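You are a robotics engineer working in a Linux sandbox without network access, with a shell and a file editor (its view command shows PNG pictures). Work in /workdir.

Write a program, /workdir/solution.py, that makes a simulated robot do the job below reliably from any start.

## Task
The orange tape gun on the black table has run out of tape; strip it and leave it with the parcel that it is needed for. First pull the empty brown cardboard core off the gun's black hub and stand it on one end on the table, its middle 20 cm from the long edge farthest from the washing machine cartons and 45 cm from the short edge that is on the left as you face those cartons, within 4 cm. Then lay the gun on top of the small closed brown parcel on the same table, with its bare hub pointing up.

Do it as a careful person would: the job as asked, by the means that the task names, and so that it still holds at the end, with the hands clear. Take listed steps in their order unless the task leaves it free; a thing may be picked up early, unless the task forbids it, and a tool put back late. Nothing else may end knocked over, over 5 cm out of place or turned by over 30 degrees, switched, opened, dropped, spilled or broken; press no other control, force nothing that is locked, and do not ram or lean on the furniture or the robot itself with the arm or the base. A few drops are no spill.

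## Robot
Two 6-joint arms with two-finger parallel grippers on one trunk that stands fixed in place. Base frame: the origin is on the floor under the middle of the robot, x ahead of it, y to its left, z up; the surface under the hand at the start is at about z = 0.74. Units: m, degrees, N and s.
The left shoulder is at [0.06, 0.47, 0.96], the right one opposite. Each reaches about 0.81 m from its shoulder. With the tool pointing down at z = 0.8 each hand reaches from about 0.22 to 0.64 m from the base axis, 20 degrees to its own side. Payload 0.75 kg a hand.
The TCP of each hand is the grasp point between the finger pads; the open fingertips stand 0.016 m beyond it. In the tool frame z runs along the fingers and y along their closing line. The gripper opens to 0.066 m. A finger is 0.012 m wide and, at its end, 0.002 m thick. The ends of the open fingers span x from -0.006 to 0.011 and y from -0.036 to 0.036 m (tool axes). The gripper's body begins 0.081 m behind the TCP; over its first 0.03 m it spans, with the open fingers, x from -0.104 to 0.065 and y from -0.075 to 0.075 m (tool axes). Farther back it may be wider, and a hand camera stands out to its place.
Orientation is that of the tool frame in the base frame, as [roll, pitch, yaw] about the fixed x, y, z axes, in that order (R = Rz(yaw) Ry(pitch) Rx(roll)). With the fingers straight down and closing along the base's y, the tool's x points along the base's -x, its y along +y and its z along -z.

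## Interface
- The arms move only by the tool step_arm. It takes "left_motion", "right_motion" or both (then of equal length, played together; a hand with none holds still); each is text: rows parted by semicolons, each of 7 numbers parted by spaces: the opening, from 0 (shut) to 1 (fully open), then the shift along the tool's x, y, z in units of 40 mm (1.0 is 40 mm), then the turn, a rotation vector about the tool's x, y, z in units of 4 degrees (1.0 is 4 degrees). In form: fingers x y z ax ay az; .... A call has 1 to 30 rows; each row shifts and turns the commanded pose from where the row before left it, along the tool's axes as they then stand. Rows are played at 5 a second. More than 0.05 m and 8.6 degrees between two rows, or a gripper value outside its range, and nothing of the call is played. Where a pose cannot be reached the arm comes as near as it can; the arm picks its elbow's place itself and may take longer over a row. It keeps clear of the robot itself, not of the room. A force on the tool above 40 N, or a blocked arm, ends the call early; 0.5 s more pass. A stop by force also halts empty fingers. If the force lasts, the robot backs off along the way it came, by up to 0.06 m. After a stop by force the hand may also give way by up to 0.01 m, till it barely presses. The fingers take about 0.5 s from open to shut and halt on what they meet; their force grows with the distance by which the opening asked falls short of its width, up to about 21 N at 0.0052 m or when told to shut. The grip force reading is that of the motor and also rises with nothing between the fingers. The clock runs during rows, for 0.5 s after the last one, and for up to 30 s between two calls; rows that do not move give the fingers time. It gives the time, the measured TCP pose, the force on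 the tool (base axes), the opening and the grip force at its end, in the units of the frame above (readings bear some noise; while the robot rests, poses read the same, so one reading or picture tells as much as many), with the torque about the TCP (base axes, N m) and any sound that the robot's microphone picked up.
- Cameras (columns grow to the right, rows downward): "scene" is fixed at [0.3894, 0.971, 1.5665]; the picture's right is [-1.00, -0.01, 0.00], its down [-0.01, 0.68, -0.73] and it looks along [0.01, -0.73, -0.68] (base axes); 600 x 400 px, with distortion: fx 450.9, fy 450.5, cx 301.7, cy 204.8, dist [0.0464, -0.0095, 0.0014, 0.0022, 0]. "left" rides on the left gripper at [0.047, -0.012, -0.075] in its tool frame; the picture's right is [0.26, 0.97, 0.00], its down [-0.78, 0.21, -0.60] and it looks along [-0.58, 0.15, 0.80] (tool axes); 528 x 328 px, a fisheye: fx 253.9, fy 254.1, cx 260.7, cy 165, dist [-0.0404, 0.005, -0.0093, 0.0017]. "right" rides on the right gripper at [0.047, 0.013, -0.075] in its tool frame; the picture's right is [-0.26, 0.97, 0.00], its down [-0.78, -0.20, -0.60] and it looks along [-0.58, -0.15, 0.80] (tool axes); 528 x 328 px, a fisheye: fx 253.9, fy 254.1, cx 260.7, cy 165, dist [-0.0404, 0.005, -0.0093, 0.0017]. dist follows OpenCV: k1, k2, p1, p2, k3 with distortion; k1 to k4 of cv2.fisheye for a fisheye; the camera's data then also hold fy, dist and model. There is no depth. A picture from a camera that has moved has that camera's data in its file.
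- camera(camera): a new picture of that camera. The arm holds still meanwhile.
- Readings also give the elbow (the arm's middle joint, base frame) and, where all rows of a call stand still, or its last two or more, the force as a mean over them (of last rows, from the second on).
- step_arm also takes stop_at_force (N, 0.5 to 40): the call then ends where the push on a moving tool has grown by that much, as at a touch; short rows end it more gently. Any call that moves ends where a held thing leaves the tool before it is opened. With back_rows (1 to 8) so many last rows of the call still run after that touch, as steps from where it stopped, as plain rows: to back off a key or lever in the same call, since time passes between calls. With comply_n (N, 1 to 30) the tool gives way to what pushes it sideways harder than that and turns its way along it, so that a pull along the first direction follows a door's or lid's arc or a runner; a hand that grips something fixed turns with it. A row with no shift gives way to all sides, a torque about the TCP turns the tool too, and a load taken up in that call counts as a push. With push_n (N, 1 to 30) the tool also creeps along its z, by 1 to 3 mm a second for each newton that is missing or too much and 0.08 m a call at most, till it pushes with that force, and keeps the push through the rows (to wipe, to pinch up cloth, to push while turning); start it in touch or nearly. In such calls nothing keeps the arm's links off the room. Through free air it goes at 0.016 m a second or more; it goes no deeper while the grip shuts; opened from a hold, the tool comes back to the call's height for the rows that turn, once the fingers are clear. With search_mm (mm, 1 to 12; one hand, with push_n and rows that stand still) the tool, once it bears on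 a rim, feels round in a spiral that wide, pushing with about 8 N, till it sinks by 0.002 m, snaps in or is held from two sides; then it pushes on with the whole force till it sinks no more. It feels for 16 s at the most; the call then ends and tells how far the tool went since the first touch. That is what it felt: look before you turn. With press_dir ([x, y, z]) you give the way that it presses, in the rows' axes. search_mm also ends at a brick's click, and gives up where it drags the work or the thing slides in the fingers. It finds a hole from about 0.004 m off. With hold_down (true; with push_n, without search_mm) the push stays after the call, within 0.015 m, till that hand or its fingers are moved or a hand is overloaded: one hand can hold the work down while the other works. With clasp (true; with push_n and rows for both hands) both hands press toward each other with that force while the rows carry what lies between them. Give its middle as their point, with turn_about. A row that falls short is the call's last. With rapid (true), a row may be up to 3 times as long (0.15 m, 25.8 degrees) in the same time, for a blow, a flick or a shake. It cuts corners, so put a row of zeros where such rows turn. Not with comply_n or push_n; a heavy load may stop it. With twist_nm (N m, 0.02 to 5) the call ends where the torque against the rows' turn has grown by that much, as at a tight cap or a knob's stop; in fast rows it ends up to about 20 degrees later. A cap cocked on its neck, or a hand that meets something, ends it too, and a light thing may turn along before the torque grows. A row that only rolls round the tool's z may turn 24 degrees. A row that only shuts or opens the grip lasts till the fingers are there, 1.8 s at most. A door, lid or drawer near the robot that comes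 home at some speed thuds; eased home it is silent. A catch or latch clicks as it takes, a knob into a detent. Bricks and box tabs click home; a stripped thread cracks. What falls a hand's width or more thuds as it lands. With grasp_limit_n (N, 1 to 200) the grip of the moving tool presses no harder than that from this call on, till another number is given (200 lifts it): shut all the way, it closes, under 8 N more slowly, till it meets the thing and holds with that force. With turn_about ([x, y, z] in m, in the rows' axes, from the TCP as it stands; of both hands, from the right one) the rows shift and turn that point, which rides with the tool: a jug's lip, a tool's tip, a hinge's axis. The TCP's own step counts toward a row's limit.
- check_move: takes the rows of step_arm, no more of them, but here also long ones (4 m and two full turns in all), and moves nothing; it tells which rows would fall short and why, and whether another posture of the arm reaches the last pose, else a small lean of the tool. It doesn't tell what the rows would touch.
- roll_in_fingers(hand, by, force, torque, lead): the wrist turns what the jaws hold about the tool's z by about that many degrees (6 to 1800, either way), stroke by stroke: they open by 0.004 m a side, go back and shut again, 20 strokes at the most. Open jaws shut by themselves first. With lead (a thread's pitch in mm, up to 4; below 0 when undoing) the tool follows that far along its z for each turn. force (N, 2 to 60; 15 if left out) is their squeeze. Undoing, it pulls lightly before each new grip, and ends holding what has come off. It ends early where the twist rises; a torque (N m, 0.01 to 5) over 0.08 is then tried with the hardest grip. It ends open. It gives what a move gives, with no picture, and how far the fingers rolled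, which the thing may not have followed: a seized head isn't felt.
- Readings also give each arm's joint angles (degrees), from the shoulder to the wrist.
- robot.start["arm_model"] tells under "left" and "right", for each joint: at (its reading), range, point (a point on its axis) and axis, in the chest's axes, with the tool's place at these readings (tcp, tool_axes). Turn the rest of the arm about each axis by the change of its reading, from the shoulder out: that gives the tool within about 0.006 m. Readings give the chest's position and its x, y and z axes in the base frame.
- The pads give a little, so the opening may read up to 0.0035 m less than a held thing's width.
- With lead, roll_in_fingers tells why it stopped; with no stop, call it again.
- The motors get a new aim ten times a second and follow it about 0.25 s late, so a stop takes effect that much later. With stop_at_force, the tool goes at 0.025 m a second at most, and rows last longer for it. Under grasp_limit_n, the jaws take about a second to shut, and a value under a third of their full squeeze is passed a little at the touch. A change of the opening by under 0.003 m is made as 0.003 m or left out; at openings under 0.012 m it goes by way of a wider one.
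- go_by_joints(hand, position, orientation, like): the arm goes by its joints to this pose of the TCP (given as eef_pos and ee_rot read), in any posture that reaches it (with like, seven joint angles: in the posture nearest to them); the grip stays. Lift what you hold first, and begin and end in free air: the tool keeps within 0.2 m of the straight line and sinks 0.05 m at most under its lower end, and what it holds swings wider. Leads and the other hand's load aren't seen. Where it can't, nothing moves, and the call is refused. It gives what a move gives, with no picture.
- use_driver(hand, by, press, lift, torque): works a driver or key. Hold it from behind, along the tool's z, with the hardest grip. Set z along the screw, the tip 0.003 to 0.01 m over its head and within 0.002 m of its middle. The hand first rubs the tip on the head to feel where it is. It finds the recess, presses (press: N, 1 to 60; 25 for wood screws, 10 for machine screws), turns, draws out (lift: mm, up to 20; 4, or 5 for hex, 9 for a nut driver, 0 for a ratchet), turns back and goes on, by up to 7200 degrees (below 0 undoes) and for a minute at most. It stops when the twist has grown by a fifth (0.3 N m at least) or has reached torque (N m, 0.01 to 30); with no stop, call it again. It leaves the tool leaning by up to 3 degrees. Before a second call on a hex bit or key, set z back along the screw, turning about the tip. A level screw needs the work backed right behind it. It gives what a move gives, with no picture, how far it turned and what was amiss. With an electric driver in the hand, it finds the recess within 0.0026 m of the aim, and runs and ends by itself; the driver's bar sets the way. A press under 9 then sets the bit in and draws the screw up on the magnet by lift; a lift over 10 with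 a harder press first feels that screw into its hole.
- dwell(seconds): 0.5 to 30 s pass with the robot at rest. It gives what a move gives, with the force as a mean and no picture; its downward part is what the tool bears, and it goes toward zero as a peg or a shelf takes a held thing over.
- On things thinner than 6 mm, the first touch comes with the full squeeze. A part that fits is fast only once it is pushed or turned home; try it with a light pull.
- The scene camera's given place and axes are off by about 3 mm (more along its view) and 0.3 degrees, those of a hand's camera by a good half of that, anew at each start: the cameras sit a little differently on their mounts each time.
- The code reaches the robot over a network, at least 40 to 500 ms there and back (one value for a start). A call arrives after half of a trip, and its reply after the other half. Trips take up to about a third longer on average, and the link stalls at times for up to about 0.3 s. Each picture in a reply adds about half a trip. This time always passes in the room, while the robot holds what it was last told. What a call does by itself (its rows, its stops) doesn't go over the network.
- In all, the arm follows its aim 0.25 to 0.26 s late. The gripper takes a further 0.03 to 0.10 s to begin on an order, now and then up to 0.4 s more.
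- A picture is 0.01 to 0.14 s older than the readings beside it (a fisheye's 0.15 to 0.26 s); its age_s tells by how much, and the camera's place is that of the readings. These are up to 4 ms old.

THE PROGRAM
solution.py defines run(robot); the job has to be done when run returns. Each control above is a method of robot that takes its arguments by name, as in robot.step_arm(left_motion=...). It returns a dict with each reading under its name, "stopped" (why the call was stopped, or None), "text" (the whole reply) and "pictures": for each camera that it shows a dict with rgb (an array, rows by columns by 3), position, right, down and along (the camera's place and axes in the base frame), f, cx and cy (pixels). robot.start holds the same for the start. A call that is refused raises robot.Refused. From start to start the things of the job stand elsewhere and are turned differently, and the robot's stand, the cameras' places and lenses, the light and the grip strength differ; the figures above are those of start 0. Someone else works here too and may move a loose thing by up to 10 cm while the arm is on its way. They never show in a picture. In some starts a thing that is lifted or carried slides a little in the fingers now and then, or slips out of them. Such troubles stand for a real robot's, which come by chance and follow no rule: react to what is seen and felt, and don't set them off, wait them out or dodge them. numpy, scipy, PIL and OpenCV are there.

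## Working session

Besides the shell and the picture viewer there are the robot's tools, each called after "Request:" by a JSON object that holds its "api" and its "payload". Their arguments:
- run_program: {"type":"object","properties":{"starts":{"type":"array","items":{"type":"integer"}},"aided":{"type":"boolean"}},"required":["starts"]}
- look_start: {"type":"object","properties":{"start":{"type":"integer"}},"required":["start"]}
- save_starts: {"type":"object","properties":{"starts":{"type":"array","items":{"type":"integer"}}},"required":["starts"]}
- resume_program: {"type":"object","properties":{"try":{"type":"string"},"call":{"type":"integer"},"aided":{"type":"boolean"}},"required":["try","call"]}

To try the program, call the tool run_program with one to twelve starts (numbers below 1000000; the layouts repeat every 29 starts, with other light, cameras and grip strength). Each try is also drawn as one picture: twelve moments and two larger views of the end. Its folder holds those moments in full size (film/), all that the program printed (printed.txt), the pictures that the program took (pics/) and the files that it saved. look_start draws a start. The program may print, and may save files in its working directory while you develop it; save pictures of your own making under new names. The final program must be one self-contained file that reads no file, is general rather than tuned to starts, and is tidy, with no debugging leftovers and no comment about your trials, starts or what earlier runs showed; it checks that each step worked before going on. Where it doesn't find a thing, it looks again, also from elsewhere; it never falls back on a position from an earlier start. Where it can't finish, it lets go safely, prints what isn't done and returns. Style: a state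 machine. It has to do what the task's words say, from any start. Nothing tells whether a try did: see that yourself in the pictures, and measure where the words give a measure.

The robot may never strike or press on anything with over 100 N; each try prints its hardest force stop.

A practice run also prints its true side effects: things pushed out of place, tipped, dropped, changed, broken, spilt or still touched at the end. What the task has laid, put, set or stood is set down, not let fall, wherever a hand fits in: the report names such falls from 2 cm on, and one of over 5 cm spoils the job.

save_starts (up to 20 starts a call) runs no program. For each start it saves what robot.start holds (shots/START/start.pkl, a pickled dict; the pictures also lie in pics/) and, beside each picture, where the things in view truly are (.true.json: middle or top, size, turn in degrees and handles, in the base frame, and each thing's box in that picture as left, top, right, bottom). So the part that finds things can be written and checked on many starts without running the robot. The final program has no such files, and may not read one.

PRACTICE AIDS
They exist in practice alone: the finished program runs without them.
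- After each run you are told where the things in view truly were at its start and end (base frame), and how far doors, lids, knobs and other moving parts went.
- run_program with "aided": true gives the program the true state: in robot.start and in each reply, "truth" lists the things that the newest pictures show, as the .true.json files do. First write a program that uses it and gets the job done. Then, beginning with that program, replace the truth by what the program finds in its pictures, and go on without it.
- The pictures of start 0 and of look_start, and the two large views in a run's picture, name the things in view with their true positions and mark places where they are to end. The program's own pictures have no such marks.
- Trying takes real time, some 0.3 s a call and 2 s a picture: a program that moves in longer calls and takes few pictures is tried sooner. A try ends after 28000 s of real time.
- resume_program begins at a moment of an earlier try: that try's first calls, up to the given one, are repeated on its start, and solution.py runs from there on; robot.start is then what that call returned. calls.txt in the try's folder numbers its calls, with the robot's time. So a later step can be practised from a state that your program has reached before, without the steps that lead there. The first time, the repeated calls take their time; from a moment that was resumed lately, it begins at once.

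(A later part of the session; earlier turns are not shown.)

```bash
cd /workdir; head -c 29000 src/f_job.py
```

```text
# ---------------------------------------------------------------- the job

PIN_FORCE = 15
STROKE = 0.022
MOST_RISK, MOST_SETBACKS, MOST_STEPS = 5, 8, 70
HOLD_WIDTHS = {"gun": (0.008, 0.017), "core": (0.0015, 0.007)}


class Load(namedtuple("Load", "name arm pose state")):
    """A thing in a hand, with its pose in the tool's axes and the state that carries it."""

    @property
    def held(self):
        low, high = HOLD_WIDTHS[self.name]
        return low < self.arm.width < high

    @property
    def balls(self):
        return self.pose.carry(GUN_BALLS if self.name == "gun" else CORE_BALLS)

    def check(self):
        if not self.held:
            raise Setback(f"the {self.name} is not held")


def feasible(plan, step):
    """What a plan holds beside its risk, if that is not too high."""
    if plan[0] > MOST_RISK:
        raise Setback(f"there is no room to {step}")
    return plan[1:] if len(plan) > 2 else plan[1]


class Job:
    """The state machine. A state is a method that does one step, checks it and names the next."""

    def __init__(self, robot):
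        self.robot = robot
        readings = dict(robot.start)
        self.left, self.right = Arm(robot, "left", readings), Arm(robot, "right", readings)
        self.layout = Layout(self.left, self.right)
        self.scene_shift = np.zeros(3)  # from the scene camera's frame to that of the hands
        self.missing = []
        self.load = self.grip = self.way = None

    # ------------------------------------------------------------ looking over the table

    def scene_picture(self):
        picture = Picture(self.robot.camera(camera="scene")["pictures"]["scene"])
        picture.camera = picture.camera.shifted(self.scene_shift)
        picture.mask_balls(np.vstack([self.left.balls(), self.right.balls()]))
        return picture

    def gun_shapes(self):
        shape = gun_shape(self.layout.seat)
        return shape, resting(shape, TIPPED)

    def on_table(self, picture, shapes):
        return best_of(picture.locate(shape, self.layout.table.p, np.divide(TABLE_SIZE, 2)) for shape in shapes)

    def find_table(self, picture):
        if not self.layout.table:
            sighting = picture.locate(TABLE, [0.6, 0, TABLE_Z], [0.25, 0.35])
            self.layout.table = picture.grounded(sighting, TABLE_Z) if sighting.good else None
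        return self.layout.table

    def find_parcel(self, picture):
        """Finds the parcel, and the roll if it is in view."""
        layout = self.layout
        parcel, roll = self.on_table(picture, [PARCEL]), self.on_table(picture, [ROLL])
        if roll.good:
            layout.roll = picture.grounded(roll, layout.table.p[2])
        if parcel.good:
            layout.parcel = picture.grounded(parcel, layout.table.p[2])
        return parcel.good

    def find_gun(self, picture):
        layout, shapes = self.layout, self.gun_shapes()
        above = best_of(picture.locate(shape, layout.lid.p, 0.14) for shape in shapes)
        picture.mask_polygon(layout.lid.apply(np.c_[LID * MM, np.zeros(4)]))
        gun = best_of([above, self.on_table(picture, shapes)])
        if gun.good:
            layout.gun = picture.grounded(gun, (layout.lid if gun is above else layout.table).p[2])
            layout.gun_laid &= gun is above and layout.inset(layout.gun.apply(GUN_MIDDLE)) > 0.02
        return gun.good

    def find_core(self, picture):
        """Finds a core that has been pulled at: still on the hub, standing or lying."""
        layout = self.layout
        if layout.seat is not None:
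            return True
        if not layout.core:
            seats = (picture.refine(CORE, layout.gun.raised(seat)) for seat in np.arange(CORE_SEAT, 0.068, 0.004))
            offsets = [seat.pose.p - layout.gun.p for seat in seats if seat.good]
            aside, seat = min(((math.hypot(x, y), z) for x, y, z in offsets), default=(1, None))
            if aside < 0.008:
                layout.seat = max(seat, CORE_SEAT)
                return True
        self.mask_roll(picture)
        core = self.on_table(picture, [CORE, LYING_CORE])
        if core.good:
            self.update_core(picture.grounded(core, layout.table.p[2]) * core.shape.rest)
        return core.good

    def mask_roll(self, picture):
        if self.layout.roll:
            picture.mask_balls(self.layout.roll.carry([[0, 0, CORE_HEIGHT, 0.05]]))

    def update_core(self, core):
        layout = self.layout
        layout.core_stood = (layout.core_stood and core.tilt < 45 and core.distance(layout.goal) < 0.036
                             and core.distance(layout.core) < 0.02)
        layout.core = core

    def find_missing(self, picture):
        """Strikes off the missing things that a picture shows; each helps to find the next."""
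        while self.missing and getattr(self, "find_" + self.missing[0])(picture):
            self.missing.pop(0)
        return not self.missing

    def things_moved(self):
        """Follows the parcel, the roll and a standing core till they rest; tells if any has moved."""
        layout, moved = self.layout, False
        for _ in range(5):
            picture, resting_now = self.scene_picture(), True
            for shape in (PARCEL, ROLL, CORE):
                pose = getattr(layout, shape.name)
                if not pose or pose.tilt > 45:
                    continue
                if shape is CORE:
                    self.mask_roll(picture)
                sighting = picture.locate(shape, pose.p, 0.12)
                if sighting.good and sighting.seen > 0.4 and sighting.pose.distance(pose) > 0.012:
                    resting_now = False
                    if shape is CORE:
                        self.update_core(sighting.pose)
                    setattr(layout, shape.name, sighting.pose)
            if resting_now:
                break
            moved = True
        return moved

    # ------------------------------------------------------------ looking from close by

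    def sight(self, arm, shapes, pose):
        """Finds a thing near a pose with a hand's camera, from a second place if need be."""
        middle = pose.apply(shapes[0].middle) * [1, 1, 0]
        floor = self.layout.lid if pose.p[2] > self.layout.lid.p[2] - 0.04 else self.layout.table
        for step in ([0, 0, 0], [-0.02, 0, 0.025]):
            if any(step):
                arm.move(arm.tool.shifted(step))
            picture = arm.picture()
            for reach, swing in ((0.035, 15), (0.12, 40)):
                yaws = pose.yaw + np.arange(-swing, swing + 1, 5) if shapes[0].name == "gun" else None
                sightings = [picture.locate(shape, middle + UP * floor.p[2], reach, yaws) for shape in shapes]
                sighting = best_of(sightings)
                if sighting.good:
                    return sighting
        raise Setback(f"the {shapes[0].name} is not where it was")

    def sight_gun(self, arm):
        """Finds the gun from a hand, and from how it rests, how that hand truly leans."""
        sighting = self.sight(arm, self.gun_shapes(), self.layout.gun)
        level = min((sighting.pose * shape.rest.inverse() for shape in self.gun_shapes()),
                    key=lambda pose: pose.tilt)
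        arm.lean = level.righting @ arm.lean
        self.layout.gun = sighting.pose.turned(level.righting, arm.tool.p)

    def tie_frames(self, shift):
        """Takes up the shift of a thing from the scene camera's frame to a hand's, unless it has moved."""
        if np.linalg.norm(self.scene_shift + shift) > 0.032:
            return False
        self.scene_shift += shift
        for name in ("table", "parcel", "roll", "core"):
            pose = getattr(self.layout, name)
            setattr(self.layout, name, pose and pose.shifted(shift))
        return True

    # ------------------------------------------------------------ moving

    def travel(self, arm, target):
        """Takes a hand past the things to a pose; a load is kept low where there is room."""
        layout, tool, load = self.layout, arm.tool, self.load
        other = (self.right if arm is self.left else self.left).balls()
        carries = load is not None and load.arm is arm
        gun = None if carries and load.name == "gun" else layout.gun
        core = layout.core if layout.seat is None else gun and gun.raised(layout.seat)

        def at(share, height):
            pose = tool.toward(target, share)
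            return pose.raised(height - pose.p[2])

        top = max(tool.p[2], target.p[2])
        routes = [[]] + [[at(0, top + rise), at(1, top + rise)] for rise in (0, 0.02, 0.04, 0.07, 0.11)]
        routes += [[at(share, tool.p[2]), at(share, target.p[2])] for share in (0.3, 0.45, 0.6, 0.75) * carries]
        options = []
        for corners in routes:
            path = arm.line(*corners, target, pace=0.012) if carries else arm.arc(*corners, target)
            tools = [arm.links(joints)[2] for joints in path]
            gaps = []
            for joints, pose in zip(path, tools):
                balls = np.vstack([arm.balls(joints)] + ([pose.carry(load.balls)] if carries else []))
                gaps.append(min(ball_gap(balls, other), layout.gap(balls, gun, core)))
            risk = np.mean([closeness(gap - 0.005) for gap in gaps]) + closeness(min(gaps))
            height = np.mean([pose.p[2] for pose in tools]) - top
            options.append((risk + max(map(joint_strain, path)) + 3 * height + 0.02 * len(corners), path))
        arm.follow(arm.stairs(least(options)[1]))

    def park(self):
        for arm in (self.right, self.left):
            if arm.tool.distance(arm.parked) > 0.03 and not (self.load and self.load.arm is arm):
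                arm.opening = FULL_OPENING
                if self.layout.parcel:
                    self.travel(arm, arm.parked)
                else:
                    arm.follow(arm.arc(arm.parked))

    def hover(self, arm, grip):
        """Brings a hand over a grip on the gun, and finds the gun from there."""
        arm.opening = FULL_OPENING
        self.travel(arm, self.layout.gun * grip.raised(HOVER))
        self.sight_gun(arm)

    def approach(self, arm, grip):
        """Hovers over the gun; tells whether it and the things around it are still as planned."""
        planned = self.layout.gun
        self.hover(arm, grip)
        gun = self.layout.gun
        in_place = gun.angle(planned) < 10 and self.tie_frames(gun.apply(GUN_MIDDLE) - planned.apply(GUN_MIDDLE))
        return not self.things_moved() and in_place

    def descend(self, arm, shape, pose, grip, opening):
        """Comes down a thing's axis to a grip on it, by sight; gives the thing's pose."""
        arm.opening = opening
        for rise in (0.035, 0.05):
            arm.settle(pose * grip.raised(rise), within=0.004)
            sighting = arm.picture().track(shape, pose, 1.0)
            if sighting.good:
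                break
        else:
            raise Setback(f"the {shape.name} is not where it was")
        level = sighting.level
        pose = sighting.pose.turned(level.righting, sighting.pose.apply(shape.edges[:, :3].mean(axis=0)))
        arm.settle(pose * grip.raised(0.018))
        arm.lower(pose * grip, up=pose.R[:, 2])
        if arm.tool.distance(pose * grip) > 0.010:
            raise Setback(f"the hand has not got down to the {shape.name}")
        return pose

    def take(self, arm, name, pose, state):
        """Shuts a hand on the thing at a pose, to be carried by a state."""
        self.load = Load(name, arm, arm.tool.inverse() * pose, state)
        arm.set_opening(0)
        self.load.check()

    def take_gun(self, arm, state):
        """Grips the gun by its wall and lifts it just off what it lies on."""
        layout = self.layout
        shape = self.gun_shapes()[int(layout.gun.tilt > 8)]
        layout.gun = self.descend(arm, shape, layout.gun, self.grip, WALL_OPENING)
        self.take(arm, "gun", layout.gun, state)
        arm.move(arm.tool.raised(CARRY_HEIGHT), pace=0.008)
        self.load.check()
        return state

    def set_gun_down(self, gun):
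        """Lowers the gun to a pose, then strokes its wall toward the hub so that it lies flat."""
        arm, to_hub = self.load.arm, gun.R @ -WALL_NORMAL
        self.load.check()
        arm.lower(gun.shifted(-0.5 * STROKE * to_hub) * self.load.pose.inverse())
        self.layout.gun, self.load = gun, None
        arm.set_opening(0.022)
        arm.move(arm.tool.shifted(STROKE * to_hub).raised(0.002), pace=0.004)
        self.let_go(arm, WALL_OPENING)

    def let_go(self, arm, opening):
        """Opens a hand and takes it up, clear of what it held."""
        if self.load and self.load.arm is arm:
            self.load = None
        arm.set_opening(opening)
        tool = arm.tool
        backs = (tool.raised(0.06).shifted(-back * tool.R[:, 2] * [1, 1, 0]) for back in (0, 0.03, 0.06))
        _, clear = least((arm.strain(pose) + 0.05 * i, pose) for i, pose in enumerate(backs))
        arm.move(clear, pace=0.01)

    # ------------------------------------------------------------ states

    def survey(self):
        """Clears the scene camera's view and finds everything in it."""
        self.park()
        self.missing = ["table", "parcel", "gun", "core"]
        return "choose" if self.find_missing(self.scene_picture()) else "search"

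    def search(self):
        """Looks for what is missing with the hands' cameras."""
        for arm in (self.left, self.right):
            for lookout in arm.lookouts:
                arm.follow(arm.arc(lookout))
                if self.find_missing(arm.picture()):
                    return "choose"
            self.park()
        raise Setback(f"the {self.missing[0]} is not found")

    def choose(self):
        """Picks the next step, or a better spot for the gun first."""
        layout = self.layout
        self.park()
        on_hub = layout.seat is not None
        if not layout.gun_on_parcel:
            risk = layout.spot_risk(layout.gun, layout.lay_risks())
            risk += MOST_RISK * (on_hub and layout.gun.tilt > 8)
            if risk > 0.6:
                if on_hub and layout.shift_grip_risk(layout.gun) > 0.5:
                    return "draw_gun"
                spot_risk, self.grip, self.way = layout.plan_spot()
                if spot_risk < min(risk - 0.3, MOST_RISK):
                    return "pick_gun"
        if not layout.core_stood:
            return "pin_gun" if on_hub else "pick_core"
        return "finish" if layout.gun_laid else "lift_gun"

    def draw_gun(self):
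        """Draws a far gun over the table by its core, into the right hand's reach."""
        layout, arm = self.layout, self.right
        _, grip = feasible(layout.plan_rim_grip(arm, layout.gun.raised(layout.seat)), "reach the gun")
        if not self.approach(arm, grip.raised(layout.seat)):
            return "choose"
        _, shift = layout.plan_draw(grip)
        core = self.descend(arm, CORE, layout.gun.raised(layout.seat), grip.raised(0.002), RIM_OPENING)
        self.take(arm, "core", core, None)
        start = arm.tool
        for share in (1 / 3, 2 / 3, 1):
            arm.follow(arm.line(start.shifted(share * shift), pace=0.008))
            self.load.check()
        layout.gun = layout.gun.shifted(shift)
        self.let_go(arm, RIM_OPENING)
        return "survey"

    def pick_gun(self):
        """Takes the gun with the right hand, to move it to a better spot."""
        return self.take_gun(self.right, "shift_gun") if self.approach(self.right, self.grip) else "choose"

    def shift_gun(self):
        """Carries the gun low over the table to its spot."""
        way = [pose.raised(self.layout.table.p[2] - pose.p[2]) for pose in self.way]
        self.right.move(*(pose.raised(CARRY_HEIGHT) * self.load.pose.inverse() for pose in way), pace=0.012)
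        self.set_gun_down(way[-1])
        return "survey"

    def pin_gun(self):
        """Brings the left hand over the core, and holds the gun down with the right."""
        layout, arm = self.layout, self.right
        pin, self.grip = feasible(layout.plan_pull(layout.gun), "pull the core")
        if not self.approach(self.left, self.grip.raised(layout.seat)):
            return "choose"
        planned = layout.gun
        self.hover(arm, pin)
        if layout.gun.distance(planned) > 0.04:
            return "choose"
        layout.gun = self.descend(arm, gun_shape(layout.seat), layout.gun, pin, 0)
        arm.press_down(PIN_FORCE)
        if arm.tool.distance(layout.gun * pin) > 0.018:
            raise Setback("the hand does not bear on the gun")
        return "pinch_core"

    def pinch_core(self):
        """Grips the core's rim with the left hand."""
        layout, arm = self.layout, self.left
        self.sight_gun(arm)
        core = self.descend(arm, CORE, layout.gun.raised(layout.seat), self.grip, RIM_OPENING)
        self.take(arm, "core", core, None)
        return "pull_core"

    def pull_core(self):
        """Pulls the core straight up, in steps that each make up for the arm's drift."""
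        layout, arm = self.layout, self.left
        start, pin, length = arm.tool, self.right.tool, PULL_HEIGHT - layout.seat
        layout.seat = None
        for _ in range(14):
            risen = arm.tool.p[2] - start.p[2]
            if risen > length - 0.004:
                break
            arm.move(start.raised(min(risen + 0.014, length)), pace=0.006)
            self.load.check()
            if self.right.tool.distance(pin) > 0.012:
                raise Setback("the gun is not held down")
        else:
            raise Setback("the core does not come off")
        self.load = self.load._replace(state="stand_core")
        self.let_go(self.right, 0)
        return "stand_core"

    def pick_core(self):
        """Takes up a core that has slipped, or has been moved off its place."""
        layout = self.layout
        arm, planned, grip = feasible(layout.plan_take_core(), "take the core")
        shape = CORE if planned.tilt < 45 else LYING_CORE
        arm.opening = FULL_OPENING
        self.travel(arm, planned * grip.raised(HOVER))
        sighting = self.sight(arm, [shape], planned)
        return "survey"

    def stand_core(self):
        """Carries the core to its place and stands it there."""
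        layout, load = self.layout, self.load
        self.park()
        for _ in range(3):
            place = feasible(layout.plan_core_place(layout.gun), "stand the core")
            tool = feasible(layout.plan_stand(load.arm, place, load.pose.inverse()), "stand the core")
            self.travel(load.arm, tool.raised(CARRY_HEIGHT))
            if not self.things_moved():
                break
        load.arm.settle(tool.raised(0.012), within=0.004)
        load.check()
        load.arm.lower(tool.raised(-0.001))
        layout.core, layout.core_stood = Pose(place.p), True
        self.let_go(load.arm, 0.024)
        return "survey"

    def lift_gun(self):
        """Takes the bare gun with the left hand."""
        layout = self.layout
        self.grip = feasible(layout.plan_lift(layout.gun, layout.core, layout.lay_risks()), "lift the gun")
        return self.take_gun(self.left, "lay_gun") if self.approach(self.left, self.grip) else "choose"

    def lay_gun(self):
        """Carries the gun over the parcel and lays it down."""
        grip = self.load.pose.inverse()
        for _ in range(3):
            _, gun = self.layout.plan_lay(grip)
            self.travel(self.left, gun.raised(LAY_HEIGHT) * grip)
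            if not self.things_moved():
                break
        self.set_gun_down(gun)
        return "check_gun"

    def check_gun(self):
        """Makes sure from close by that the gun lies flat on the parcel."""
        self.left.set_opening(FULL_OPENING)
        self.sight_gun(self.left)
        self.layout.gun_laid = self.layout.gun_on_parcel and self.layout.gun.tilt < 8
        return "survey"

    def recover(self):
        """Goes on with a thing that is still held; else takes the hands away and looks again."""
        if self.load and self.load.held and self.load.state:
            return self.load.state
        self.clear_hands()
        return "survey"

    def clear_hands(self):
        for arm in (self.left, self.right):
            if arm.opening < FULL_OPENING:
                self.let_go(arm, max(arm.opening, 0.022))

    def finish(self):
        """Ends once the things are seen to rest."""
        return "survey" if self.things_moved() else None

    def give_up(self):
        """Sets down what is held, takes the hands away and tells what is not done."""
        steps = [self.load.arm.sink] if self.load and self.load.held else []
        for step in steps + [self.clear_hands, self.park]:
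            with contextlib.suppress(Setback, self.robot.Refused):
                step()
        if not self.layout.core_stood:
            print("Not done: the core does not stand on its place.")
        if not self.layout.gun_laid:
            print("Not done: the gun does not lie flat on the parcel.")


def run(robot):
    job, state, setbacks = Job(robot), "survey", 0
    for _ in range(MOST_STEPS):
        try:
            state = getattr(job, state)()
        except (Setback, robot.Refused) as trouble:
            print(f"Setback in {state}: {trouble}")
            state, setbacks = "recover", setbacks + 1
        if state is None:
            print("Done: the core stands on its place and the gun lies on the parcel.")
            return
        if setbacks > MOST_SETBACKS:
            break
    job.give_up()
```

```bash
cd /workdir; for f in dev/tail.py dev/t_plan.py dev/layouts.py dev/lib.py dev/common.py dev/v.py dev/ov.py dev/tilt.py dev/t_core.py dev/t_scene.py; do echo "=== $f"; cat $f; done; ls runs | tail -30; ls shots | tr '\n' ' '; ls runs/013_start5 | head -30
```

```text
=== dev/tail.py


# ---- dev logging
import pickle as _pk, time as _tm
np.set_printoptions(precision=1,suppress=True,linewidth=170)
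_LOG=[];_OUT=[];_J=[None]
def _p(*a): _OUT.append(' '.join(str(x) for x in a))
class _Proxy:
    def __init__(s,r): s._r=r;s.start=r.start;s.Refused=r.Refused;s.rd=dict(r.start)
    def __getattr__(s,k): return getattr(s._r,k)
    def step_arm(s,**k):
        r=s._r.step_arm(**k);s.rd.update(r)
        if r['stopped']: _p('   STOP',r['time'],r['stopped'][:150])
        if 'sound' in r and r['sound']: _p('   SOUND',r['time'],r['sound'])
        return r
    def camera(s,camera):
        c=s._r.camera(camera=camera);j=_J[0]
        e=dict(c);e['state']={k:v for k,v in s.rd.items() if k not in('pictures','text','arm_model','truth')};e['cam']=camera
        e['lean']={a.side:a.lean.copy() for a in(j.left,j.right)};e['shift']=j.scene_shift.copy()
        e['layout']={n:(getattr(j.layout,n).p,getattr(j.layout,n).R) for n in('table','parcel','roll','gun','core') if getattr(j.layout,n)}
        e['held']=j.held and (j.held.p,j.held.R);e['st']=_ST[0]
        _LOG.append(e)
        T={t['name']:t for t in c.get('truth',[])}
        _p('  pic',len(_LOG)-1,camera,'t%.0f'%s.rd['time'],*[(n.split()[-1],T[n]['centre'],T[n].get('yaw'),T[n].get('tilt')) for n in('empty tape core','orange tape gun','parcel') if n in T])
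        return c
_ST=['']
def _wrap_state(n):
    f=getattr(Job,n)
    def g(self):
        _J[0]=self;_ST[0]=n;t=_tm.process_time();_p('==',n,'t%.0f'%self.left.readings['time'])
        try: return f(self)
        except Setback as e: _p('   SETBACK',e);raise
        finally: _p('   cpu %.1f'%(_tm.process_time()-t)) if _tm.process_time()-t>4 else None
    setattr(Job,n,g)
_src=[n for n in Job.__dict__]
for _n in _src[_src.index('survey'):]:
    if callable(Job.__dict__[_n]) and not _n.startswith('_') and Job.__dict__[_n].__code__.co_argcount==1: _wrap_state(_n)
_good=good
def good(s,*a,**k):
    r=_good(s,*a,**k);_p('     sight',s.pose.p*1000,'yaw %.0f tilt %.1f m%.2f s%.2f sp%.1f'%(s.pose.yaw,s.pose.tilt,s.match,s.seen,s.spread*1000),'ok' if r else 'BAD');return r
def _wrap_arm(n):
    f=getattr(Arm,n)
    def g(self,*a,**k):
        f(self,*a,**k)
        if n in('lower','settle'): _p('    ',n,self.side,(self.tool.p-a[0].p)*1000,'F',np.array(self.readings[self.side+'_contact_force']),'q',self.joints(self.tool).round())
        else: _p('    ',n,self.side,a,'w',self.width,self.tool.p*1000,'F',np.array(self.readings[self.side+'_contact_force']))
    setattr(Arm,n,g)
for _n in('lower','set_opening','press_down'): _wrap_arm(_n)
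_ch=Job.check_hold
def _check(arm,*a):
    _p('     hold',arm.side,arm.width,arm.tool.p*1000,'F',np.array(arm.readings[arm.side+'_contact_force']));_ch(arm,*a)
Job.check_hold=staticmethod(_check)
def _wrap_plan(n):
    f=getattr(Layout,n)
    def g(self,*a,**k):
        _D[0]+=1
        try: r=f(self,*a,**k)
        finally: _D[0]-=1
        if _D[0]==0: _p('    ',n,'%.2f'%(r[0] if isinstance(r,tuple) else r),*([r[2][-1].p*1000,round(r[2][-1].yaw)] if n=='plan_spot' and r[2] else []))
        return r
    setattr(Layout,n,g)
_D=[0]
for _n in [n for n in Layout.__dict__ if n.startswith('plan_')]+['spot_risk']: _wrap_plan(_n)
_lr=Layout.lay_risks
def _lrs(self):
    _D[0]+=1
    try: return _lr(self)
    finally: _D[0]-=1
Layout.lay_risks=_lrs
_run=run
def run(robot):
    _LOG.append({k:v for k,v in robot.start.items()})
    try: _run(_Proxy(robot))
    finally:
        _pk.dump(_LOG,open('log.pkl','wb'));open('trace.txt','w').write('\n'.join(_OUT)+'\n')
=== dev/t_plan.py
import sys,time; sys.path.insert(0,'dev')
from layouts import layouts
exec(''.join(open('src/'+f).read() for f in('a_head.py','b_shapes.py','c_vision.py','d_arm.py','e_plan.py')))
np.set_printoptions(precision=2,suppress=True,linewidth=160)
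rd={s+k:v for s in('left','right') for k,v in(('_eef_pos',[.35,.1,.95]),('_ee_rot',[180,0,180]),('_width',.066))}
L,R=Arm(None,'left',rd),Arm(None,'right',rd)
def make(l):
    w=Layout(L,R);w.table=Pose([*l['table'],.74]);w.parcel=Pose.level(*l['parcel'],.74,l['pyaw']);w.roll=Pose([*l['roll'],.74]);w.gun=Pose([*l['hub'],.74]);return w
if __name__=='__main__':
  print(Layout(L,R).crowding)
  for g in Layout.LIFT_GRIPS[2:3]+Layout.SHIFT_GRIPS[2:3]: print(g.R[:,0],g.R[:,2])
  for l in layouts():
    if sys.argv[1:] and str(l['s']) not in sys.argv[1:]: continue
    w=make(l);t0=time.time();r,grip,way=w.plan_spot(None);t=time.time()-t0
    if grip is None: print(l['s'],'none');continue
    sp=way[-1];rc,place=w.plan_core_place(sp);rp,pin,pg=w.plan_pull(sp);rl,lg=w.plan_lift(sp,place,w.lay_risks());ry,lay=w.plan_lay(lg)
    print(l['s'],'risk %.2f'%r,'spot',sp.p[:2],'%.0f'%sp.yaw,'way',len(way),'shift %.2f lean %.0f'%(w.plan_shift(sp,None)[0],180-grip.tilt),'core %.2f stand %.2f pull %.2f (%d,%d) lift %.2f lay %.2f lean %.0f'%(rc,w.plan_stand(sp,place,pg)[0],rp,Layout.PIN_GRIPS.index(pin),Layout.PULL_GRIPS.index(pg),rl-ry,ry,180-lg.tilt),'gap %.0f'%(1000*w.gap(sp.carry(GUN_BALLS),core=w.goal)),'t%.1f'%t)
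=== dev/layouts.py
import sys;sys.path.insert(0,'/workdir/dev')
from common import *
def layouts():
    out=[]
    for s in range(29):
        T={}
        for k in (s,s+29):
            T.update(load(k)[1])
        hub=np.array(T['orange tape gun']['centre'][:2])-[.09,-.038]
        t=hub+[.108,.128];p=T['parcel']
        out.append(dict(s=s,table=t,goal=t+[-.205,.15],hub=hub,parcel=np.array(p['centre'][:2]),pyaw=p['yaw'],roll=hub+[.021,-.234]))
    return out
if __name__=='__main__':
    for l in layouts():
        print(l['s'],'table',l['table'].round(3),'goal',l['goal'].round(2),'parcel',l['parcel'],l['pyaw'],'rel',(l['parcel']-l['table']).round(3),'dL %.3f'%np.hypot(*(l['parcel']-[.06,.47])),'wall dR %.3f'%np.hypot(*(l['hub']+[.086,-.025]-[.06,-.47])),'goal dL %.3f'%np.hypot(*(l['goal']-[.06,.47])))
=== dev/lib.py
import sys,pickle,glob,time; sys.path.insert(0,'/workdir/dev')
exec(''.join(open(f).read() for f in sorted(glob.glob('/workdir/src/[a-z]_*.py'))))
np.set_printoptions(precision=1,suppress=True,linewidth=170)
def rtool(r,h): return Pose(r[h+'_eef_pos'],Rotation.from_euler('xyz',r[h+'_ee_rot'],degrees=True).as_matrix())
def getlog(r): return pickle.load(open(glob.glob('/workdir/runs/%s'%r.replace('/','_start'))[0]+'/log.pkl','rb'))
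=== dev/common.py
import pickle,json,numpy as np,cv2
def load(s):
    d=pickle.load(open(f'/workdir/shots/{s}/start.pkl','rb'))
    T={}
    for c in ('scene','left','right'):
        for t in json.load(open(f'/workdir/shots/{s}/pics/000_{c}.true.json'))['things']: T[t['name']]=t
    return d,T
def project(p,P):
    P=np.asarray(P,float)
    d=P-np.asarray(p['position'])
    x=d@np.asarray(p['right']);y=d@np.asarray(p['down']);z=d@np.asarray(p['along'])
    k=p['dist']
    if p['model']=='fisheye':
        r=np.hypot(x,y)+1e-12;th=np.arctan2(r,z);t2=th*th
        td=th*(1+t2*(k[0]+t2*(k[1]+t2*(k[2]+t2*k[3]))))
        u=x/r*td;v=y/r*td
    else:
        a=x/z;b=y/z;r2=a*a+b*b;rad=1+r2*(k[0]+r2*(k[1]+r2*k[4]))
        u=a*rad+2*k[2]*a*b+k[3]*(r2+2*a*a);v=b*rad+k[2]*(r2+2*b*b)+2*k[3]*a*b
    return np.stack([p['f']*u+p['cx'],p['fy']*v+p['cy']],-1)
def ortho(p,z,x0,x1,y0,y1,res):
    xs=np.arange(x1,x0,-res);ys=np.arange(y1,y0,-res)
    X,Y=np.meshgrid(xs,ys,indexing='ij')
    uv=project(p,np.stack([X,Y,X*0+z],-1)).astype(np.float32)
    return cv2.remap(p['rgb'],uv[...,0],uv[...,1],cv2.INTER_CUBIC)
=== dev/v.py
"""v.py run:idx,idx run:idx ... -> dev/z.png"""
import sys,pickle,numpy as np,cv2,glob
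ims=[]
for a in sys.argv[1:]:
    r,sel=a.split(':');run=glob.glob('runs/%s'%r.replace('/','_start'))[0]
    log=pickle.load(open(run+'/log.pkl','rb'))
    for i in map(int,sel.split(',')):
        for k,p in log[i]['pictures'].items():
            im=cv2.resize(p['rgb'][:,:,::-1],(528,328),interpolation=cv2.INTER_AREA);im=(255*(im/255.)**0.75).astype(np.uint8)
            cv2.putText(im,'%s:%d'%(r,i),(5,20),0,0.6,(0,255,255),2);ims.append(im)
while len(ims)%3: ims.append(ims[0]*0)
cv2.imwrite('dev/z.png',np.vstack([np.hstack(ims[i:i+3]) for i in range(0,len(ims),3)]))
=== dev/ov.py
"""ov.py run:idx ... overlay of the gun at the layout's pose before (blue) and after a fit (green)"""
exec(open('dev/t_log.py').read().split('if __name__')[0])
ims=[]
for a in sys.argv[1:]:
    r,sel=a.split(':');sel=[int(i) for i in sel.split(',')]
    for run,i,c,h,p,t,w,e,one in cases(r.replace('/','_start')):
        if i not in sel: continue
        shape=BARE_GUN if c['st'] in('lift_gun','lay_gun') else LOADED_GUN;g0=Pose(*c['layout']['gun'])
        if w>.06: s=p.locate(shape,g0.apply(GUN_MIDDLE),.035,g0.yaw+np.arange(-15,16,5))
        else: s=p.fit(shape,p.fit(shape,g0,.009,.012,1).pose,.004,.012,1)
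        print(run,i,e*1000,g0.p*1000,s.pose.p*1000,true_gun(c).p*1000,'m%.2f s%.2f'%(s.match,s.seen))
        im=c['pictures'][h]['rgb'][:,:,::-1]*(0.6+0.4*p.usable[...,None]);im=cv2.resize((255*(im/255.)**.75).astype(np.uint8),None,fx=1.5,fy=1.5)
        for pose,col in((g0,(255,200,0)),(s.pose,(0,255,0))):
            for u in p.project(pose.apply(shape.edges[p.in_view(shape,pose),:3])): cv2.circle(im,tuple(int(x) for x in (u+.5)*1.5),1,col,-1)
        ims.append(im)
while len(ims)%2: ims.append(ims[0]*0)
cv2.imwrite('dev/z.png',np.vstack([np.hstack(ims[i:i+2]) for i in range(0,len(ims),2)]))
=== dev/tilt.py
exec(open('dev/lib.py').read())
import os
REF={'orange gun brake knob':[0,1,83],'orange gun hub':[0,0,37],'orange gun wiper':[-1,-117,42],'orange gun roller':[64,-97,42],'orange gun tape guide':[91,-79,46],'orange tape gun':[90,-37,42]}
def full_gun(c):
    T={t['name']:t for t in c.get('truth',[])}
    n=[k for k in REF if k in T]
    if len(n)<3: return None
    A=np.array([REF[k] for k in n])*1e-3;B=np.array([T[k]['centre'] for k in n])
    R,r=Rotation.align_vectors(B-B.mean(0),A-A.mean(0));R=R.as_matrix()
    return Pose(B.mean(0)-R@A.mean(0),R),n,r
if __name__=='__main__':
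  for run in sorted(glob.glob('runs/'+sys.argv[1])):
    if not os.path.exists(run+'/trace.txt'): continue
    log=pickle.load(open(run+'/log.pkl','rb'))
    for i,c in enumerate(log[1:],1):
        T={t['name']:t for t in c.get('truth',[])};g=T.get('orange tape gun')
        if not g or (g.get('tilt',0)<2 and g['centre'][2]<.79): continue
        f=full_gun(c)
        if f: up=f[0].R.T@UP
        print(run[5:],i,c['st'],c['cam'],g['centre'],g.get('tilt'),g['foot_top_z'],'' if not f else ('handle down %.1f, +y down %.1f n%d r%.1f'%(-np.degrees(up[0]),-np.degrees(up[1]),len(f[1]),f[2]*1000)))
=== dev/t_core.py
exec(open('dev/lib.py').read())
exec(open('dev/tilt.py').read().split('\n',1)[1].split('if __name__')[0])
for run in sorted(glob.glob('runs/'+sys.argv[1])):
    log=pickle.load(open(run+'/log.pkl','rb'))
    cs=[c for c in log[1:] if c['cam']=='scene' and c['st']=='survey' and any(t['name']=='empty tape core' and t['centre'][2]<.778 for t in c['truth'])]
    for c in cs[-1:]:
        p=Picture(c['pictures']['scene']);T={t['name']:t for t in c['truth']};t=T['empty tape core'];tab=Pose(*c['layout']['table']).shifted(-c['shift']);roll=Pose(*c['layout']['roll']).shifted(-c['shift']);par=Pose(*c['layout']['parcel']).shifted(-c['shift'])
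        o=run[5:]+' tilt %2d z%.2f'%(T['orange tape gun']['tilt'],T['orange tape gun']['centre'][2]);t0=time.time()
        for sh in(BARE_GUN,resting(BARE_GUN,TIPPED)):
            for near,reach in((tab.p,np.divide(TABLE_SIZE,2)),(par.raised(.12).p,.14)):
                s=p.locate(sh,near,reach);o+=' %.2f/%.2f'%(s.match,s.merit)
        o+=' %.1fs'%(time.time()-t0);g=full_gun(c)
        p.mask_balls(roll.carry([[0,0,.072,.06]]))
        t0=time.time();s=p.locate(CORE,tab.p,np.divide(TABLE_SIZE,2));o+=' | core %.2f/%.2f err %.0f'%(s.match,s.merit,1000*np.hypot(*(s.pose.p[:2]-t['centre'][:2])))
        s=p.locate(LYING_CORE,tab.p,np.divide(TABLE_SIZE,2));o+=' lying %.2f/%.2f d%.0f %.1fs'%(s.match,s.merit,1000*np.hypot(*(s.pose.p[:2]-t['centre'][:2])),time.time()-t0)
        p.mask_balls(np.array([[*t['centre'][:2],.81,.06]]))
        s=p.locate(CORE,tab.p,np.divide(TABLE_SIZE,2));o+=' false %.2f/%.2f'%(s.match,s.merit)
        if g: o+=' dgun %.0f'%(1000*np.hypot(*(s.pose.p-g[0].p)[:2]))
        print(o)
=== dev/t_scene.py
import sys,time; sys.path.insert(0,'dev')
from common import load
exec(''.join(open('src/'+f).read() for f in('a_head.py','b_shapes.py','c_vision.py')))
np.set_printoptions(precision=0,suppress=True,linewidth=160)
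wrap=lambda a,m:(a+m/2)%m-m/2
for s in [int(a) for a in sys.argv[1:]] or range(40):
    d,T=load(s);t0=time.time();pic=Picture(d['pictures']['scene'])
    O=np.array(T['orange gun brake knob']['pivot']);tab=O+[.103,.128,0]
    r=pic.locate(TABLE,[.6,0,TABLE_Z],[.25,.35]);o='%2d T %s %.1f m%.2f s%.2f c%.2f'%(s,(r.pose.p-tab)[:2]*1000,r.pose.yaw,r.match,r.seen,pic.last_score);c=r.pose.p
    r=pic.locate(LOADED_GUN,c,[.4,.6]);o+=' |G %s %.0f m%.2f c%.2f'%((r.pose.p-O)[:2]*1000,r.pose.yaw,r.match,pic.last_score)
    r=pic.locate(PARCEL,c,[.35,.55]);P=T['parcel'];o+=' |P %s %.0f m%.2f c%.2f'%((r.pose.p-P['centre'])[:2]*1000,wrap(r.pose.yaw-P['yaw'],180),r.match,pic.last_score)
    r=pic.locate(ROLL,c,[.35,.55]);o+=' |R %s m%.2f c%.2f'%((r.pose.p-O-[.021,-.234,0])[:2]*1000,r.match,pic.last_score)
    print(o,'%.1f'%(time.time()-t0))
004_start1
005_start1
005_start4
005_start8
006_start1
008_start3
009_start3
010_start3
011_start2
012_start3
012_start40
012_start42
012_start47
012_start52
012_start53
013_start10
013_start11
013_start12
013_start13
013_start14
013_start15
013_start16
013_start17
013_start5
013_start6
013_start7
013_start9
014_start13
014_start6
015_start6
0 1 10 11 12 13 14 15 16 17 18 19 2 20 21 22 23 24 25 26 27 28 29 3 30 31 32 33 34 35 36 37 38 39 4 40 41 42 43 44 45 46 47 48 49 5 50 51 52 53 54 55 56 57 58 59 6 7 8 9 calls.txt
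film
film.png
log.pkl
pics
printed.txt
solution.py
trace.txt
```

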